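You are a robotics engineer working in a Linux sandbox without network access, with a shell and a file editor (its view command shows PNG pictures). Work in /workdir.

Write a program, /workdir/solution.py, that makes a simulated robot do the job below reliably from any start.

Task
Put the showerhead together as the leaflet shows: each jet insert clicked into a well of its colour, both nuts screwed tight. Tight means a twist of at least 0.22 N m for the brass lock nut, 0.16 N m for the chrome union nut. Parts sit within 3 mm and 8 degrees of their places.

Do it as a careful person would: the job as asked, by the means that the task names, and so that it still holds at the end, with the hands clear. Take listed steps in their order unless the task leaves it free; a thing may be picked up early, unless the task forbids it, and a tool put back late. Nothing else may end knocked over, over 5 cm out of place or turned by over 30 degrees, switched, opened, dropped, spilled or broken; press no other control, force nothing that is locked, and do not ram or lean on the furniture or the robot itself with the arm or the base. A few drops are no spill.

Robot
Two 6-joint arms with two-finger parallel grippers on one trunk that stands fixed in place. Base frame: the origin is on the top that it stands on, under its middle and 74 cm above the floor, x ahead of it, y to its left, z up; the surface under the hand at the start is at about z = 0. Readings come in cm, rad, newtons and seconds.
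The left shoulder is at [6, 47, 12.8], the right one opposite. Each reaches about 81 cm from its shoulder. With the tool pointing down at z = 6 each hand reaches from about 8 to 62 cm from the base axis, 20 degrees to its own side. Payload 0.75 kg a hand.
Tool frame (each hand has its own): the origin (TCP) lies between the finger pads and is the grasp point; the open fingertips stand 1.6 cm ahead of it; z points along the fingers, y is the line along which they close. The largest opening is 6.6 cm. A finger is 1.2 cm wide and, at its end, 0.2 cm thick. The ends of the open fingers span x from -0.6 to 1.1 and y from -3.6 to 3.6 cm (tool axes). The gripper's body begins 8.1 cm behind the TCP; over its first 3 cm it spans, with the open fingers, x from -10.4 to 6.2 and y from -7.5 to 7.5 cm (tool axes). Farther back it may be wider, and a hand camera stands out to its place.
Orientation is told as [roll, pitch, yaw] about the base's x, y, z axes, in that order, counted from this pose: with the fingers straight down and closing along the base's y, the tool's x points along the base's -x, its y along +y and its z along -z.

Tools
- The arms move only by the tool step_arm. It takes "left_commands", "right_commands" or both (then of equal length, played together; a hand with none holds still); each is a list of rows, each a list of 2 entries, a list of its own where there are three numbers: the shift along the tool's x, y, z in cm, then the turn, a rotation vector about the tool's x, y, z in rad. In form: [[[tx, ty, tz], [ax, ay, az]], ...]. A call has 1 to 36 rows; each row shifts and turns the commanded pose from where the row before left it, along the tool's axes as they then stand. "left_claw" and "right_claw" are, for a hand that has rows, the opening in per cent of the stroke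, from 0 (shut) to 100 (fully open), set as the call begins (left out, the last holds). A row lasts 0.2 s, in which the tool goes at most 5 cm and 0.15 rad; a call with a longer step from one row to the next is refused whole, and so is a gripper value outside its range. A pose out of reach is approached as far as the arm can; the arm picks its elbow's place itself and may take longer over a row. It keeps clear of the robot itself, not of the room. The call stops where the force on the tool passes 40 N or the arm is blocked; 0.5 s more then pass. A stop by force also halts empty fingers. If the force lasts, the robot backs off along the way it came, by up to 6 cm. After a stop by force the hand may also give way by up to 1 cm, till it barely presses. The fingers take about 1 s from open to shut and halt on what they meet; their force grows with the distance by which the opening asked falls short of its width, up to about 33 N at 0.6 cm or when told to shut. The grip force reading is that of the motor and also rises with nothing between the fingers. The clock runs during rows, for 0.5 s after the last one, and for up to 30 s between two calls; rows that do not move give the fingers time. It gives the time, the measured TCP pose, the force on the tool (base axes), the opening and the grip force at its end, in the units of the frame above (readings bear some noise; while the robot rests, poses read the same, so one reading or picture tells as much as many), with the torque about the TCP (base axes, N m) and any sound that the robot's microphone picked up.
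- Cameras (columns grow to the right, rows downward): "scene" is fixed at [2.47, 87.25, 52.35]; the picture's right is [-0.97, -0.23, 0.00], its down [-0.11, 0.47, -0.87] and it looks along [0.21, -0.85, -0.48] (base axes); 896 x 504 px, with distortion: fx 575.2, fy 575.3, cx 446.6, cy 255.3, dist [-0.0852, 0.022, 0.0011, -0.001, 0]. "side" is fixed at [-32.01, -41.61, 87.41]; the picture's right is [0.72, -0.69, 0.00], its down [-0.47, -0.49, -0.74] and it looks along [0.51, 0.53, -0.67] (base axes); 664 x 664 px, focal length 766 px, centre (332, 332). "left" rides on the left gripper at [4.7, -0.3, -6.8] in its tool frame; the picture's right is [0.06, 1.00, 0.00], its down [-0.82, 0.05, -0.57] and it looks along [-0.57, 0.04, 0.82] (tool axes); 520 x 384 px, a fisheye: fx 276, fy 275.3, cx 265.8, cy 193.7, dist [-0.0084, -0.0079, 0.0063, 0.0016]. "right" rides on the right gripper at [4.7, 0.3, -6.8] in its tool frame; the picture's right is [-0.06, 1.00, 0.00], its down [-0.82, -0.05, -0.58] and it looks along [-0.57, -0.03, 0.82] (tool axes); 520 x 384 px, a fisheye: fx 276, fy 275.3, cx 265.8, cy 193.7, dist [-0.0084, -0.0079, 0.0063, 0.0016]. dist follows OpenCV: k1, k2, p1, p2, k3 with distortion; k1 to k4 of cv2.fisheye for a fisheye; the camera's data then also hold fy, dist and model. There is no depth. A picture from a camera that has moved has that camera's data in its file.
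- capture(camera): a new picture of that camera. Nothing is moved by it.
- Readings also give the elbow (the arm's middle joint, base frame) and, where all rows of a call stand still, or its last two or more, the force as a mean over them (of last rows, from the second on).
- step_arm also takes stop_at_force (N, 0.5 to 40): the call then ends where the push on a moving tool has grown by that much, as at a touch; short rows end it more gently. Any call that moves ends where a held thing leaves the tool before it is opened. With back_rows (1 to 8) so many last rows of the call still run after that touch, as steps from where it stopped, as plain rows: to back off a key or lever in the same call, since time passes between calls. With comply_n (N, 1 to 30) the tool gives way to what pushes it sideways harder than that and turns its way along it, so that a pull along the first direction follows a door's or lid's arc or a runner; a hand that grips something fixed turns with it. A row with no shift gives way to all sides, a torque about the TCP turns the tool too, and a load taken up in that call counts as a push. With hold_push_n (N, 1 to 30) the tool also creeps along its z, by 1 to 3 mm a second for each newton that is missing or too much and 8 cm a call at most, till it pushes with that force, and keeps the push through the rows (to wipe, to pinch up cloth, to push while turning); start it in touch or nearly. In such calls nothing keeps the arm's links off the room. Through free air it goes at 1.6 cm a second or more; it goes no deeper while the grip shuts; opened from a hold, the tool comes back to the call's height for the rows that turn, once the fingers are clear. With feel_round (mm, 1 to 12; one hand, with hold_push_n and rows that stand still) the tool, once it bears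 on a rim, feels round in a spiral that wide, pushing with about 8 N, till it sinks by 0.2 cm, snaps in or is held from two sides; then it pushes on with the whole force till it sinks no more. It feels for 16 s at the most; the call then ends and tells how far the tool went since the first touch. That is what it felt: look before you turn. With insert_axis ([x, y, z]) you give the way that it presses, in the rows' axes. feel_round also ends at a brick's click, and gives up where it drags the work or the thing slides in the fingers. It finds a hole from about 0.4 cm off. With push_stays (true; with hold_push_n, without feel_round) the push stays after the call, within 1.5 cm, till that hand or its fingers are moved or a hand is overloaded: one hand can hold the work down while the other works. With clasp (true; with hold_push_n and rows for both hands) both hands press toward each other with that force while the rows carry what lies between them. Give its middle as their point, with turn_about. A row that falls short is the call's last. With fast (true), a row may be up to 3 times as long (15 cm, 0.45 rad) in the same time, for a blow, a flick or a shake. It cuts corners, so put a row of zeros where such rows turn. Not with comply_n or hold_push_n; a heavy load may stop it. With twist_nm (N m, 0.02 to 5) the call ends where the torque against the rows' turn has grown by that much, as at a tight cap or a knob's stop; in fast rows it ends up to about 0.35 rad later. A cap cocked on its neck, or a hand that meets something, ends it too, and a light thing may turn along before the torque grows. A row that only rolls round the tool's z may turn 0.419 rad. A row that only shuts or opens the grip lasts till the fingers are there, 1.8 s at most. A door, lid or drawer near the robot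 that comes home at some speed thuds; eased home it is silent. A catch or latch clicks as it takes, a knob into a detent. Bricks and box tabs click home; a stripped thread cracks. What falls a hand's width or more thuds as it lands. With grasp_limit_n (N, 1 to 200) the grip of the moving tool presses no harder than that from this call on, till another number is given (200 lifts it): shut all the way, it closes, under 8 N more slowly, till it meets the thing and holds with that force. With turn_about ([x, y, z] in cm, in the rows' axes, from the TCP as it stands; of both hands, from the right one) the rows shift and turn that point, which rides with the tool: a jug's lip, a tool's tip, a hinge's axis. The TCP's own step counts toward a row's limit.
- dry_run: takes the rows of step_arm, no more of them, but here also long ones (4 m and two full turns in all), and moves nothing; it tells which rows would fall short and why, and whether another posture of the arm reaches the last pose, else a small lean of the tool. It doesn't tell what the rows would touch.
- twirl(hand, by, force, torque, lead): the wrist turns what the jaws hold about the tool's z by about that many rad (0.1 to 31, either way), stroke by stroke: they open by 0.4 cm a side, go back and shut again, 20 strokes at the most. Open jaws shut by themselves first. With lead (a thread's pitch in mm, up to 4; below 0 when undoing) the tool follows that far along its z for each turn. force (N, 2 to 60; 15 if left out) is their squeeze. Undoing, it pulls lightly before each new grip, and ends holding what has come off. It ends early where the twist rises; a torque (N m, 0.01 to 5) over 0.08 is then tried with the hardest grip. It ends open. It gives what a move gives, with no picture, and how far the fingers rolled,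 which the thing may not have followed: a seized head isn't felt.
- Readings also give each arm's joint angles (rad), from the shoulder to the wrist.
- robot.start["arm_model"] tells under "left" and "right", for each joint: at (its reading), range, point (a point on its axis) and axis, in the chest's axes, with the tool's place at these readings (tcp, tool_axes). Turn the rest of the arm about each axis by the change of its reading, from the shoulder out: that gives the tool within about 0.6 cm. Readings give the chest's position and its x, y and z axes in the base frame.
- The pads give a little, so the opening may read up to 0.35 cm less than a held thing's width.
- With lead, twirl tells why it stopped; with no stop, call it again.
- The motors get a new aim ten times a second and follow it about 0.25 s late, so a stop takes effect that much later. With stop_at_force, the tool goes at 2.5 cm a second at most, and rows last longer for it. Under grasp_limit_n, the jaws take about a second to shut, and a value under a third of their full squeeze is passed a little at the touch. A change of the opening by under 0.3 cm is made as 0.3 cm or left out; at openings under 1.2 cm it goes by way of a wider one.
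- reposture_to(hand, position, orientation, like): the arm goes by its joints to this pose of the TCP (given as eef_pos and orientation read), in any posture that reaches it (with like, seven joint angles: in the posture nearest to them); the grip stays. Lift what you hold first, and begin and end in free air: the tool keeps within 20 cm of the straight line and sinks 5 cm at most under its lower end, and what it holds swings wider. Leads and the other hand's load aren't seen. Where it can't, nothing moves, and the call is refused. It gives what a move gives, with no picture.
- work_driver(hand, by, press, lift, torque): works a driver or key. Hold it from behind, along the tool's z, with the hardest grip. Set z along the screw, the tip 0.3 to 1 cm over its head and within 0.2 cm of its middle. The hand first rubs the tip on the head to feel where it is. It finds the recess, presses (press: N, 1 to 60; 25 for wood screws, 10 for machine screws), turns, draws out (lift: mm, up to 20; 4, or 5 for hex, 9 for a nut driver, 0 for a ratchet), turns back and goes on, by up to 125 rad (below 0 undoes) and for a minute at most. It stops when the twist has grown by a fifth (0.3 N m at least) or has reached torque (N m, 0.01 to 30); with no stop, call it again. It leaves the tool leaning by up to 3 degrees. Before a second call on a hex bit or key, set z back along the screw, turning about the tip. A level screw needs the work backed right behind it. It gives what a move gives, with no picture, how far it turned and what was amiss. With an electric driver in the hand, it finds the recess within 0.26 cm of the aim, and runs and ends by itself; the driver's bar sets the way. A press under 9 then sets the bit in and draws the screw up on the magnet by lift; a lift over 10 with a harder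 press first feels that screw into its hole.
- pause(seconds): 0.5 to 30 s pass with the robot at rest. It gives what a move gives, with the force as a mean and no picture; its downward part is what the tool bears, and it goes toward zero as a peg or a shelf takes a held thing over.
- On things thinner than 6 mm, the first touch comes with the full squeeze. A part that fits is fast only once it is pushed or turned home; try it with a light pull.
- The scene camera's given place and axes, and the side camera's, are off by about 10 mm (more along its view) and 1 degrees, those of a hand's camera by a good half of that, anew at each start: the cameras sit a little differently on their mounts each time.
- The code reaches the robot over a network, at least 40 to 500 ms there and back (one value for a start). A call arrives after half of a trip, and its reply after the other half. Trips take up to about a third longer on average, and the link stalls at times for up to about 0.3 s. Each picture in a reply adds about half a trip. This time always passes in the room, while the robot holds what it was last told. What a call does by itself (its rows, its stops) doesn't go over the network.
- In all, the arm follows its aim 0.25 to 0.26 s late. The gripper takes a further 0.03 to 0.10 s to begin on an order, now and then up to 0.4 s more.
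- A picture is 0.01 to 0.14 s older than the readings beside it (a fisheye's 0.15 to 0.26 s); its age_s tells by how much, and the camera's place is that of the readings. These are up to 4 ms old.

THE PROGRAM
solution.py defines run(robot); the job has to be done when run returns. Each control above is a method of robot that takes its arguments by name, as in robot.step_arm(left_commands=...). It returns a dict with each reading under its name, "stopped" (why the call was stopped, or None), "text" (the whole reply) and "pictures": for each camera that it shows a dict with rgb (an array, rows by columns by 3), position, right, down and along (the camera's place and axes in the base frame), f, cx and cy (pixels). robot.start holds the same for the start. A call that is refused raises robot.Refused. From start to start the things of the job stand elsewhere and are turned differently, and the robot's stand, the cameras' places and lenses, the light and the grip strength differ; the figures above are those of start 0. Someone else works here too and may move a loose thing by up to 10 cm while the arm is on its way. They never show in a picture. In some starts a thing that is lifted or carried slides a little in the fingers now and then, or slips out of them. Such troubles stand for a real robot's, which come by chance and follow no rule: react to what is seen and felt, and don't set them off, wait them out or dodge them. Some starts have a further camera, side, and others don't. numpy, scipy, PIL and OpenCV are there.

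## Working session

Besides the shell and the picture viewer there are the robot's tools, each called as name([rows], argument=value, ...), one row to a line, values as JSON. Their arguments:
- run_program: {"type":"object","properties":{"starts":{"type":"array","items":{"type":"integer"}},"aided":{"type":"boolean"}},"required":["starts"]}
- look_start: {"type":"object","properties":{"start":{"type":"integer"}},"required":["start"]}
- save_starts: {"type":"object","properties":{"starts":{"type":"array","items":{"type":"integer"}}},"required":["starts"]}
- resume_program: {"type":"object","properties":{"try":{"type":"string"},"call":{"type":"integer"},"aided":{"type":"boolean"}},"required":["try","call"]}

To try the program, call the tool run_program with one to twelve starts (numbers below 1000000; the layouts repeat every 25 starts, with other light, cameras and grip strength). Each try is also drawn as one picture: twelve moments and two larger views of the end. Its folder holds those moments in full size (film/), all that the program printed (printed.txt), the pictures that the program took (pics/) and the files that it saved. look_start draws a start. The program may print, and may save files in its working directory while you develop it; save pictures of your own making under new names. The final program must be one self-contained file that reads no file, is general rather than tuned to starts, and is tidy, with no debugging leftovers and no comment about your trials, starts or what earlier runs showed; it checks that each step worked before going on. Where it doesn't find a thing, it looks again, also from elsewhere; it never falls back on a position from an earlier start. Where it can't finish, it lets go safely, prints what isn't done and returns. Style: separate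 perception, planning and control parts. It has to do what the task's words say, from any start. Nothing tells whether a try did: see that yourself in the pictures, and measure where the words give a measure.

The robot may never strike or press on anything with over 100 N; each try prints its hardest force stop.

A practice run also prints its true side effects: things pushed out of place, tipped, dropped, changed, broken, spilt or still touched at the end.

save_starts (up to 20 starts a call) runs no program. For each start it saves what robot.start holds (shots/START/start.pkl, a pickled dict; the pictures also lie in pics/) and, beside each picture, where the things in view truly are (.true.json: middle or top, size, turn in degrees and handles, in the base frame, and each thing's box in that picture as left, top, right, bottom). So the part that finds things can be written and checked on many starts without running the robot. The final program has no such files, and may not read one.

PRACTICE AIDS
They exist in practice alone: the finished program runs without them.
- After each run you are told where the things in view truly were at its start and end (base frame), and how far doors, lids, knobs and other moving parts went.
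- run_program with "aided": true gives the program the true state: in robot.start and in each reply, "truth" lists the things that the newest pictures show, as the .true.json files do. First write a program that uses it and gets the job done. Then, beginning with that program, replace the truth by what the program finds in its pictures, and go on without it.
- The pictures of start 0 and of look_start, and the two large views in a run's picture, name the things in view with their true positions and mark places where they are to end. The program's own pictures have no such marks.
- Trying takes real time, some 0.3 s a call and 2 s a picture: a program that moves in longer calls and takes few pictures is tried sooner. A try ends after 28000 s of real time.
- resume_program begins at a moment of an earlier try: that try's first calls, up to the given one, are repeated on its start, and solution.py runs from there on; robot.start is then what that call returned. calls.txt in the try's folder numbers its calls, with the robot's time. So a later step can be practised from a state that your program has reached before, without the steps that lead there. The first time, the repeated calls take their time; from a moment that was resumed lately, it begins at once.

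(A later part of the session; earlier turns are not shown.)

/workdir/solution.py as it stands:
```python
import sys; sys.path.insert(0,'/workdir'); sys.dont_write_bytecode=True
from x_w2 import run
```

```bash
cd /workdir && ls && cat build.py && wc -l src/*.py
```

```text
G.pkl
__pycache__
build.py
cal0.py
cal1.py
collect.py
dev.py
devsol.py
dryB.pkl
e1.py
e2.py
e3.py
ed.py
ex.py
ex2.py
geo.py
hv.py
inject.py
lg.sh
mont.py
pics
pnp0.py
prof.py
rec.py
runs
shots
show.py
snap.py
snapio.py
snaps
sol.py
solution.py
src
src_025
src_027
src_034
srv0.py
srv1.py
start0
t_a.py
t_bias.py
t_cal.py
t_calls.py
t_cast.py
t_cast2.py
t_cast3.py
t_cast4.py
t_close.py
t_cov.py
t_creep.py
t_creep2.py
t_data.py
t_det.py
t_det2.py
t_dry.py
t_f2.py
t_fing.py
t_held.py
t_insp.py
t_insp2.py
t_lens.py
t_light.py
t_moved.py
t_park.py
t_plan.py
t_plate.py
t_plate2.py
t_prof.py
t_route.py
t_settle.py
t_settle2.py
t_sight.py
t_sight2.py
t_srv.py
t_tight.py
tracer.py
v
vw.py
x_cont.py
x_w2.py
x_washer.py
import glob,sys
s='\n\n'.join(open(f).read().rstrip('\n')+'\n' for f in sorted(glob.glob('/workdir/src/*.py')))
open('/workdir/sol.py','w').write(s)
if 'final' in sys.argv: open('/workdir/solution.py','w').write(s)
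print(len(s.splitlines()),'lines')
    62 src/00_head.py
   195 src/10_geometry.py
   185 src/20_pictures.py
   227 src/30_kit.py
   119 src/40_shapes.py
   352 src/45_parts.py
    94 src/47_stack.py
   138 src/50_space.py
   273 src/55_grasps.py
   199 src/60_arm.py
   238 src/70_handling.py
   220 src/75_assembly.py
    32 src/80_job.py
  2334 total
```

```bash
cd /workdir && python3 build.py final && cp -r src src_038 && cat src/00_head.py src/80_job.py src/75_assembly.py
```

```text
2358 lines
"""Puts the showerhead together as its leaflet shows. Lengths are in cm, in the robot's base frame."""

import contextlib
import functools
import itertools
from collections import namedtuple

import cv2
import numpy as np
from scipy.optimize import least_squares
from scipy.spatial.transform import Rotation

# =============================================================================
# What is known beforehand: the robot's build and the kit's sizes
# =============================================================================

CAMERA_SEAT = {"left": ((4.71, -0.28, -6.82), (-28.07, -26.43, 83.63)),
               "right": ((4.71, 0.28, -6.82), (-26.86, -28.52, 90.20))}
WRIST_TO_TCP = 20.0
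WRIST_REACH = 60.0
FULL_OPENING = 6.6
FINGERTIP = np.array([0.33, 0.0, 1.6])
# Cuts through a finger: z, least and most x, and how far its two faces lie outside the opening.
FINGER = np.array([[1.6, -0.16, 0.82, 0.0, 0.2], [-1.0, -1.12, 1.38, 0.25, 1.23], [-2.0, -1.47, 1.65, 0.355, 1.7],
                   [-3.9, -2.6, 2.1, 0.45, 2.6], [-4.9, -3.3, 2.9, 0.5, 2.9], [-6.0, -3.2, 2.8, 0.5, 2.9],
                   [-8.0, -2.7, 2.3, 0.5, 2.9]])
# The hand's rail, its two cameras and its wrist, as spans along the tool's x, y and z.
HAND_BOXES = (((-3.8, 2.2), (-7.6, 7.6), (-11.0, -7.8)), ((3.3, 6.3), (-1.8, 1.8), (-9.3, -6.9)),
              ((-10.4, -4.0), (-2.5, 2.5), (-14.5, -10.0)), ((-3.0, 3.0), (-3.0, 3.0), (-21.0, -11.5)))
# The trunk as pillars (x, y, radius, top), and an arm's base as (radius, top).
ROBOT_PILLARS = ((0.0, 0.0, 5.0, 5.5), (0.0, 0.0, 4.0, 10.5), (-2.0, 0.0, 3.5, 60.0))
ARM_BASE = ((11.0, 2.5), (7.5, 16.0))

# The kit's frame has its origin on the table under the face plate's stem, x away from the plate's tab.
BOARD_MIDDLE = np.array([-1.2, 0.0])
BOARD_HALF = np.array([13.5, 31.0])
BOARD_TOP = 0.9
BOARD_MARGIN = 0.29
PLATE_RADIUS = 6.7
WELL_CIRCLE = 4.3
WELL_RADIUS = 1.54
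WELL_TOP = 1.97
WELL_FLOOR = 1.4
STEM_TOP = 8.3
# The peg that the washer comes on, as a pillar, and the height of the step that bears the washer.
PEG = (7.3, 12.5, 1.15, 2.35)
PEG_STEP = 1.8
# The plate's stem, the plate in its holder and the plate's tab, as pillars.
KIT_PILLARS = np.array([(0.0, 0.0, 0.9, STEM_TOP), (0.0, 0.0, 8.4, 2.1), (-8.0, 0.0, 1.6, 2.3)])
# Parts lie within this span of x and y. The leaflet leans back behind it, and other things may lie beside it.
WORK_AREA = np.array([[-36.0, 14.5], [-43.0, 43.0]])
LEAFLET_FOOT = 14.5
LEAFLET_LEAN = 0.5
CLUTTER_HEIGHT = 7.5


class Trouble(Exception):
    """A step could not be done."""


class Blocked(Trouble):
    """An arm did not get where it was to go."""
# =============================================================================
# The job
# =============================================================================

def mount_next(assembly):
    """Mounts the part that is next in the leaflet's order, the inserts in any order; tells whether that worked."""
    left = assembly.world.to_mount()
    shapes = [shape for shape in INSERTS.values() if shape in left] or left[:1]
    for _ in range(5):
        try:
            assembly.mount(shapes)
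            return True
        except Trouble as trouble:
            print(f"{' or '.join(shape.name for shape in shapes)}: {trouble}")
    return False


def build(assembly):
    while assembly.world.to_mount() and mount_next(assembly):
        pass


def run(robot):
    assembly = Assembly(robot)
    try:
        assembly.prepare()
        build(assembly)
    except Exception as error:
        print(f"The work had to stop: {error}")
    assembly.finish()
    left = [shape.name for shape in assembly.world.to_mount()]
    print("Not mounted: " + ", ".join(left) if left else "The showerhead is put together.")
# =============================================================================
# Control: mounting the parts
# =============================================================================

# The twist that a nut needs, in N m, and its thread's pitch.
THREADS = {LOCK_NUT: (0.22, 0.14), UNION_NUT: (0.16, 0.16)}
# How far the wrist turns a nut in one stroke, and how far it twists a part to and fro that sticks; in rad.
STROKE, SWAY = 4.8, 0.4
# Where to try a part in turn, as shifts from where its place is seen to be.
SHIFTS = ([np.zeros(3)] * 2 + [0.15 * heading(np.radians(turn)) for turn in (0, 180, 90, 270)]
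          + [0.28 * heading(np.radians(turn)) for turn in (45, 225, 135, 315)])


class Assembly(Handling):
    """Builds the showerhead up on its face plate."""

    def __init__(self, robot):
        super().__init__(robot)
        self.stack, self.begun, self.plate_in_doubt = None, None, False

    def prepare(self):
        self.calibrate()
        self.stack = Stack(self.world.kit)
        self.search(PARTS_LIST, 24)
        self.stack.measure(self.look_at_stack(WELL_TOP))

    def look_at_stack(self, height, turn=0):
        """Two slanting views of the plate's axis at this height, from both sides of a turn."""
        arm, target = self.builder, apply(self.stack.pose, height * UP)
        nearer = np.sign(wrapped(bearing(-arm.pose[:3, 0]) - bearing(target - arm.model.shoulder))) or 1.0
        return [self.look_at(arm, target, [(distance, turn + side * 50, -10) for distance in (16, 18, 20, 22)])
                for side in (nearer, -nearer)]

    def mount(self, shapes):
        """Mounts a part of one of these shapes. One that was begun and let go may have come to rest at its place."""
        arm = self.builder
        if self.begun is not None and arm.load is None and self.views_in_place(self.begun, SEATS[self.begun].rest):
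            self.return_to(self.begun)
        else:
            self.fetch(shapes)
            self.put_on(arm.load.shape)
        if self.begun in THREADS:
            self.screw_on(self.begun)
        self.lift(arm, 3.5)
        self.confirm(self.begun)

    def put_on(self, shape):
        """Puts the held part onto its place and lets go of it; an insert is clicked in."""
        arm = self.builder
        if self.plate_in_doubt:
            self.stack.measure(self.look_at_stack(SEATS[shape].entry + 3.0))
        yaw, self.begun, self.plate_in_doubt = mounting_yaw(arm.model, self.stack, shape), shape, True
        arm.snapped = False
        self.go(arm, arm.model.readings_for(self.tool_over_place(SEATS[shape].entry + 1.3, yaw)))
        self.set_in(yaw)
        if shape in INSERTS.values():
            self.press(26.0)
            arm.open(arm.opening + 1.0)
            if not arm.snapped:
                self.press_with_fingertips(shape, yaw)
        else:
            arm.open(arm.opening + GRIPS[shape].width / 2.5)

    def return_to(self, shape):
        """Goes on with a part that rests at its place: an insert is pressed, a nut gets the fingers round it."""
        arm, yaw = self.builder, mounting_yaw(self.builder.model, self.stack, shape)
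        tool = tool_for(hold_for(shape, 0.0), self.stack.target(shape, SEATS[shape].rest), tool_axes(yaw))
        self.go(arm, arm.model.readings_for(shifted(tool, 3.0 * UP)), GRIPS[shape].width + 1.6)
        if shape in INSERTS.values():
            self.press_with_fingertips(shape, yaw)
        elif shape in THREADS and not self.close_in(arm, tool):
            self.lift(arm, 3.5)
            raise Trouble("the fingers do not get round it")

    def tool_over_place(self, height, yaw, shift=0.0):
        """The tool pose that has the foot of the builder's load at this height over its place."""
        shape, hold = self.builder.load
        return tool_for(hold, shifted(self.stack.target(shape, height), shift), tool_axes(yaw))

    def set_in(self, yaw):
        """Brings the held part over its place and lowers it, with small shifts in turn, until it rests there."""
        arm, seat = self.builder, SEATS[self.builder.load.shape]
        for shift in SHIFTS:
            if not upright(self.check_hold(arm), 25.0):
                raise Trouble("it has turned in the fingers")
            foot, tool = arm.load.hold[:3, 3], self.tool_over_place(0.0, yaw, shift)
            for height in (0.8, 0.5, 0.25):
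                arm.move(shifted(tool, (seat.entry + height) * UP), CREEP)
            miss = arm.settle(apply(tool, foot) + (seat.entry + 0.25) * UP, foot, (0.08, 0.2))
            if np.hypot(*miss[:2]) < 0.4 and self.slide_on(tool):
                return
            arm.relax()
            arm.move(self.tool_over_place(seat.entry + 1.3, yaw), SLOW / 2, rest=1)
        raise Trouble("it does not go onto its place")

    def slide_on(self, tool):
        """Takes the held part straight down; tells whether it came to rest.

        The washer only slides while it is twisted, and the stem hides how it lies in the fingers.
        """
        arm, shape = self.builder, self.builder.load.shape
        seat, sway = SEATS[shape], 0.0 if shape in INSERTS.values() else SWAY
        if shape is WASHER:
            arm.lower(tool, descent(seat), sway=sway)
            return self.height_of_load() < seat.rest + 0.45
        arm.lower(tool, descent(seat))
        if self.height_of_load() > seat.rest + 0.22:
            arm.push(10.0)
            arm.lower(tool, [height for height in descent(seat) if height < self.height_of_load() - 0.2], 8.0, sway)
        self.check_hold(arm, least_slip=0.35)
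        return self.height_of_load() < seat.rest + 0.25

    def height_of_load(self):
        return apply(inverse(self.stack.pose), (self.builder.pose @ self.builder.load.hold)[:3, 3])[2]

    def press_with_fingertips(self, shape, yaw):
        """Presses on the top of the insert that rests in its well, with the fingers nearly shut."""
        arm, top = self.builder, self.stack.target(shape, SEATS[shape].rest + shape.height)[:3, 3]
        tool = frame(top - tool_axes(yaw) @ FINGERTIP, tool_axes(yaw))
        arm.move(shifted(tool, 1.0 * UP), SLOW / 2)
        arm.step([STILL] * 5, 0.6)
        arm.move(shifted(tool, 0.4 * UP), CREEP)
        arm.settle(top + 0.4 * UP, FINGERTIP, (0.12, 0.2))
        arm.lower(tool, (0.1, -0.15, -0.4, -0.6))
        self.press(31.0)
        arm.relax()

    def press(self, most):
        """Presses down ever harder, until an insert clicks or the force has grown to most."""
        arm = self.builder
        for _ in range(7):
            if arm.snapped or arm.force[2] > most or not arm.push(min(max(arm.force[2], 8.0) + 9.0, most + 5.0)):
                break

    def screw_on(self, shape):
        """Turns the nut that rests on its thread, stroke by stroke, until it is tight."""
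        arm, (needed, pitch), seat = self.builder, THREADS[shape], SEATS[shape]
        height, nearly_tight, free = seat.rest, False, []
        for _ in range(16):
            height = self.grip_nut(shape, height)
            if nearly_tight:
                twist = self.tighten(1.55 * needed, np.median(free))
                nearly_tight = twist > 0.65 * needed
                if twist > 1.25 * needed:
                    arm.open(arm.opening + 1.3)
                    return
            else:
                nearly_tight = not self.turn_nut(pitch, free)
            arm.open(arm.opening + 1.3)
        raise Trouble("it does not get tight")

    def grip_nut(self, shape, height):
        """Grips the nut round the wrist's own axis, with the wrist turned back; gives the nut's height."""
        arm = self.builder
        arm.travel([np.r_[arm.joints[:5], STROKE / 2]], 1.25, rest=1)
        fit = self.stack.sight([arm.look()], shape, height)
        if fit.share > 0.4:
            height = float(np.clip(fit.pose[2, 3] - self.stack.pose[2, 3], SEATS[shape].home, SEATS[shape].rest + 0.3))
        foot = (fit.pose if fit.share > 0.4 else self.stack.target(shape, height))[:3, 3]
        tips = np.r_[foot[:2], self.stack.pose[2, 3] + height + GRIPS[shape].tips]
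        axes = turn_onto(arm.pose[:3, 2], -UP) @ arm.pose[:3, :3]
        arm.move(frame(tips + FINGERTIP[2] * UP, axes), CREEP)
        arm.settle(tips, FINGERTIP * UP, (0.08, 0.12))
        arm.shut(GRIPS[shape].force)
        return height

    def turn_nut(self, pitch, free):
        """One stroke, sinking with the thread; tells whether it ran freely to its end, and notes the twist of that."""
        arm, start = self.builder, self.builder.joints
        end = arm.model.readings_for(shifted(arm.pose, -(0.04 + pitch * STROKE / (2 * np.pi)) * UP), start, slack=True)
        for quarter in np.array_split(np.linspace(start, end - [0, 0, 0, 0, 0, STROKE], 49)[1:], 4):
            if not arm.follow(quarter, twist_nm=0.1):
                free += [0.1] * (not free)
                return False
            free.append(arm.twist)
        return True

    def tighten(self, goal, free):
        """Turns on in small steps until the twist beyond that of a free run reaches goal; gives the most that it did.

        Readings are noisy, so it goes by the mean of two in a row.
        """
        arm, most, twists = self.builder, 0.0, [0.0]
        for step in range(40):
            arm.command([arm.aim - [0, 0, 0, 0, 0, 0.035]])
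            twists.append(arm.twist - free)
            most = max(most, np.mean(twists[-2:]))
            if most >= goal or (step > 14 and most < 0.4 * goal):
                break
        return most

    def views_in_place(self, shape, height):
        """Views that show a part seated at its place, down to this height; or None. One that sits crooked is loose."""
        expected, crooked = Part(shape, self.stack.target(shape, height), score=0.0), []
        self.world.loose.append(expected)
        for turn in (0, 35, -35):
            views = self.look_at_stack(SEATS[shape].home + shape.height / 2, turn)
            fit = self.stack.find(views, shape, height)
            if fit is not None and self.stack.seats(shape, fit.pose, height):
                self.world.clear(expected)
                return views
            crooked += [] if fit is None else [fit]
            if len(crooked) == 2:
                break
        self.world.clear(expected)
        if crooked:
            pose = max(crooked, key=lambda fit: fit.share).pose
            self.world.loose.append(Part(shape, pose, shape.lowest(pose), sure=True))
        return None

    def confirm(self, shape):
        """Makes sure that the part just mounted is home, and sees where the plate now is."""
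        views = self.views_in_place(shape, SEATS[shape].home)
        if views is None:
            raise Trouble("it is not seen seated at its place")
        if shape in INSERTS.values() and not self.builder.snapped:
            raise Trouble("it has not clicked in")
        self.world.mounted.append(Part(shape, self.stack.target(shape, SEATS[shape].home)))
        self.stack.add(shape)
        self.begun, self.plate_in_doubt = None, not self.stack.measure(views)
```

```bash
cd /workdir && cat src/70_handling.py
```

```text
# =============================================================================
# Control: looking round, and taking and putting down parts
# =============================================================================

# Where to look for the face plate, and from which sides: distance, turn, pitch and roll.
PLATE_SEARCH = ((32.0, 8.0), (32.0, 24.0), (32.0, -8.0), (20.0, 8.0), (44.0, 12.0))
CALIBRATION_VIEWS = {"left": ((19, -70, 0, 0), (19, 70, 10, 0), (19, 0, -25, 0), (19, 0, 10, 22)),
                     "right": ((19, -45, 0, 0), (19, 45, 0, 0), (19, 0, -25, 0), (19, 0, 0, 22))}
SEARCH_VIEWS = ((26, 0), (28, 60), (28, -60), (28, 130, 0), (28, -130, 0))


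class Handling:
    """Both arms, of which one works while the other is parked. The builder mounts; the helper passes parts to it."""

    def __init__(self, robot):
        self.builder, self.helper = self.arms = Arm(robot, "left"), Arm(robot, "right")
        self.world = World([arm.model.shoulder for arm in self.arms])
        self.at_work = list(self.arms)

    def go(self, arm, posture, opening=None):
        """Takes an arm to a posture by a clear way."""
        for other in self.at_work:
            if other is not arm:
                self.travel(other, parking_place(other.model))
        self.at_work = [arm]
        self.travel(arm, posture, opening)

    def travel(self, arm, posture, opening=None):
        points = hand_points(round(max(arm.opening, opening or 0.0), 1))
        if arm.load is not None:
            points = np.vstack([points, apply(arm.load.hold, arm.load.shape.surface)])
        way = None if posture is None else route(arm.model, Space(self.world), arm.joints, posture, points)
        if way is None:
            raise Blocked(f"the {arm.side} arm has no clear way")
        pace = 1.0 if arm.load is None else 0.7
        arrived = all(arm.travel(legs, pace, opening=opening, rest=1) for legs in (way[:-1], way[-1:]) if legs)
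        self.check_grip(arm)
        if not arrived:
            raise Blocked(f"the {arm.side} arm was stopped on its way")

    def finish(self):
        """Puts down what is still held, and takes the hands clear."""
        for arm in self.arms:
            with contextlib.suppress(Trouble):
                if arm.load is not None:
                    self.put_down(arm)
            with contextlib.suppress(Trouble):
                if arm.load is not None:
                    arm.lower(arm.pose, np.arange(-0.5, -30.0, -0.5))
                    arm.open(min(arm.opening + 1.6, FULL_OPENING))
                    self.lift(arm, 3.5)
            with contextlib.suppress(Trouble):
                if arm in self.at_work:
                    self.travel(arm, parking_place(arm.model))

    def look_at(self, arm, target, sides):
        """A view of the target from the first of these sides where the hand has room."""
        space, points = Space(self.world), hand_points(FULL_OPENING)
        for posture in (viewpoint(arm.model, target, *side) for side in sides):
            if posture is not None and space.gap(apply(arm.model.tool(posture), points)) > 1.2:
                with contextlib.suppress(Blocked):
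                    self.go(arm, posture, None if arm.load else FULL_OPENING)
                    return arm.look()
        raise Blocked(f"the {arm.side} hand has no room to look")

    def calibrate(self):
        """Finds the kit, and with it each arm's errors."""
        calibration = Calibration()
        for arm in self.arms:
            for (x, y), turn in zip(PLATE_SEARCH * 2, itertools.cycle((0, 30, -30))):
                target = np.array([x, y, WELL_TOP]) if self.world.kit is None else self.world.kit.stem(WELL_TOP)
                view = self.look_at(arm, target, [(25, turn, 15)])
                if calibration.add_fingers(view) and calibration.add_kit(view):
                    break
            else:
                raise Trouble(f"the {arm.side} hand's camera does not show the face plate")
            self.world.kit = calibration.kit
            for distance, turn, pitch, roll in CALIBRATION_VIEWS[arm.side]:
                for extra in (0, 15, -15):
                    side = (distance + abs(extra) / 5, turn + extra, pitch, roll)
                    if calibration.add_kit(self.look_at(arm, calibration.kit.stem(WELL_TOP), [side])):
                        break

    def search(self, shapes, most_looks):
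        """Looks round until none of these shapes is missing: at the ground, and for inserts also at the face plate."""
        for count in range(most_looks):
            missing = set(shapes) & set(self.world.missing())
            if not missing:
                return
            turn = 0 if count < 12 else (35, -35, 0)[count % 3]
            with contextlib.suppress(Trouble):
                if count >= 12 and count % 4 == 0 and missing & set(INSERTS.values()):
                    view = self.look_at(self.builder, self.world.kit.stem(WELL_TOP), [(19, 2 * turn, 15)])
                    self.world.scan_plate(view)
                else:
                    arm, spot = next_look(self.world, self.arms, self.at_work)
                    self.world.count_look(spot)
                    self.world.update(self.look_at(arm, spot, [(26, turn), *SEARCH_VIEWS]))

    def look_closely(self, part):
        """Makes sure of how a part lies or leans, by a near view of its top."""
        arm = self.builder if flat_distance(part.middle, self.builder.model.shoulder) < 54 else self.helper
        facing = bearing(-part.pose[:3, 2]) - bearing(part.middle - arm.model.shoulder)
        sides = [(distance, np.degrees(wrapped(facing + aside)), -10) for distance in (15, 17.5)
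                 for aside in (0.0, 0.6, -0.6, np.pi, 1.2, -1.2)]
        seen = self.world.inspect(self.look_at(arm, part.middle, sides + [(24, 0)]), part)
        if seen is not None:
            self.world.replace(seen, seen._replace(sure=True))

    def choose(self, shapes, failed):
        """The part of one of these shapes that is easiest to take, and how to take it."""
        for _ in range(6):
            self.search(shapes, 40)
            parts = [part for shape in shapes for part in self.world.found(shape)[:self.world.left_to_mount(shape)]]
            doubtful = [part for part in parts if tilt_of(part.pose) > 3.0 and not part.sure]
            if not doubtful:
                break
            for part in doubtful:
                self.look_closely(part)
        plans, models = [], [arm.model for arm in self.arms]
        for part in sorted(parts, key=lambda part: tilt_of(part.pose)):
            grasp = Planner(self.world, self.builder.model, part, failed).best_grasp(models, part.pose)
            plans += [] if grasp is None else [(part, grasp)]
            if grasp is not None and grasp.cost < 0.3:
                break
        if not plans:
            for part in parts:
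                self.look_closely(part)
            raise Trouble("it cannot be taken where it lies" if parts else "it is not to be found")
        return min(plans, key=lambda plan: plan[1].cost)

    def fetch(self, shapes):
        """Gets a part of one of these shapes into the builder's hand, in a hold from above."""
        failed = []
        for _ in range(14):
            for arm in self.arms:
                if arm.load is not None and (arm is self.helper or not upright(arm.load.hold)):
                    self.put_down(arm)
            if squashed(self.builder.load, self.builder.opening):
                self.put_on_peg(self.builder)
            if self.builder.load is not None:
                return
            part, grasp = self.choose(shapes, failed)
            try:
                self.take(self.builder if grasp.model is self.builder.model else self.helper, part, grasp)
            except Trouble as trouble:
                print(f"{part.shape.name}: {trouble}")
                failed.append(grasp.tool)
        raise Trouble("it could not be taken")

    def take(self, arm, part, grasp):
        """Takes a part up, by a near look at where it is."""
        shape = part.shape
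        self.go(arm, arm.model.readings_for(backed_off(grasp.tool, grasp.hover)), grasp.opening)
        view = arm.look()
        seen = self.world.inspect(view, part)
        self.world.update(view)
        if seen is None or moved(part, seen):
            raise Trouble("it is not where it was")
        tool = tool_for(grasp.hold, seen.pose, grasp.tool[:3, :3])
        if not self.close_in(arm, tool):
            arm.move(backed_off(tool, grasp.hover), SLOW)
            raise Trouble("the fingers do not get round it")
        if shape is WASHER and seen.level < self.world.kit.place[2] + BOARD_TOP + 0.3:
            arm.lower(tool, (-0.1, -0.2, -0.3, -0.4), 3.0)
            arm.relax()
        hold = inverse(arm.pose) @ seen.pose
        arm.shut(GRIPS[shape].force)
        if not fits_between(Load(shape, hold), arm.opening):
            arm.open(grasp.opening)
            arm.move(backed_off(tool, grasp.hover), SLOW)
            raise Trouble("the fingers missed it")
        self.world.clear(seen)
        arm.load = Load(shape, shifted(hold, [0.0, -shape.middle(hold)[1], 0.0]))
        self.lift(arm, 3.5)
        self.check_hold(arm)

    @staticmethod
    def close_in(arm, tool):
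        """Brings the open fingers round a part, along their length; tells whether they got there freely."""
        for distance, pace in ((0.7, SLOW), (0.3, CREEP), (0.0, CREEP)):
            if not arm.move(backed_off(tool, distance), pace) or -arm.force @ tool[:3, 2] > 10.0:
                return False
        return np.linalg.norm(arm.settle(apply(tool, FINGERTIP), FINGERTIP, (0.1, 0.15))) < 0.4

    def lift(self, arm, height):
        start = arm.pose
        arm.move(shifted(start, 0.5 * UP), 2 * CREEP)
        arm.travel(raised(arm.model, arm.joints, start[2, 3] + height)[-1:], SLOW, rest=1)
        self.check_grip(arm)

    def check_grip(self, arm):
        if arm.load is not None and not fits_between(arm.load, arm.opening):
            self.world.look_again(arm.pose[:3, 3] * [1, 1, 0])
            name, arm.load = arm.load.shape.name, None
            raise Trouble(f"the {name} slipped out of the fingers")

    def check_hold(self, arm, least_slip=0.0):
        """Sees how the part now lies in the fingers."""
        self.check_grip(arm)
        if not askew(arm.load.hold) and not squashed(arm.load, arm.opening):
            hold, share = fit_held(arm.look(), *arm.load)
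            if share > 0.3 and np.linalg.norm((hold - arm.load.hold)[:3, 3]) >= least_slip:
                arm.load = arm.load._replace(hold=hold)
        return arm.load.hold

    def put_down(self, arm):
        """Lets go of the held part on a free spot, standing if that can be."""
        shape, hold = arm.load
        planner = Planner(self.world, self.builder.model, Part(shape, arm.pose @ hold))
        placing = planner.placing(arm.model, hold) or planner.any_placing(arm.model, hold)
        if placing is None:
            raise Trouble(f"there is no room to put down the {shape.name}")
        self.go(arm, arm.model.readings_for(shifted(placing.tool, 1.5 * UP)))
        level, hold = shape.lowest(placing.rest), self.check_hold(arm)
        tool = lowered(placing.tool, arm.load, level)
        arm.move(shifted(tool, 0.7 * UP), SLOW / 2)
        arm.lower(tool, (0.35, 0.1, -0.1, -0.3), 3.5)
        self.let_go(arm, Part(shape, placing.rest, level), falls=tilt_of(tool @ hold) > 5.0)

    def put_on_peg(self, arm):
        """Lets go of the held washer just over its peg."""
        peg, hold = self.world.kit.peg(), arm.load.hold
        over = frame(peg + (PEG[3] - PEG_STEP + 0.15) * UP)
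        tool = tool_for(hold, over, tool_axes(bearing(peg - arm.model.shoulder)))
        self.go(arm, arm.model.readings_for(shifted(tool, 1.5 * UP)))
        arm.move(tool, CREEP)
        arm.settle(over[:3, 3], hold[:3, 3], (0.08, 0.15))
        self.let_go(arm, Part(WASHER, frame(peg), peg[2]), falls=True)

    def let_go(self, arm, part, falls):
        """Opens and lifts the hand, and notes the part as loose. Where it falls into place, sees how it lands."""
        self.check_grip(arm)
        arm.open(min(max(arm.opening, GRIPS[part.shape].width - 0.2) + 1.6, FULL_OPENING))
        self.lift(arm, 3.5)
        self.world.loose.append(part)
        if falls:
            self.world.inspect(self.look_at(arm, part.middle, [(17, turn) for turn in (0, 60, -60)]), part)
```

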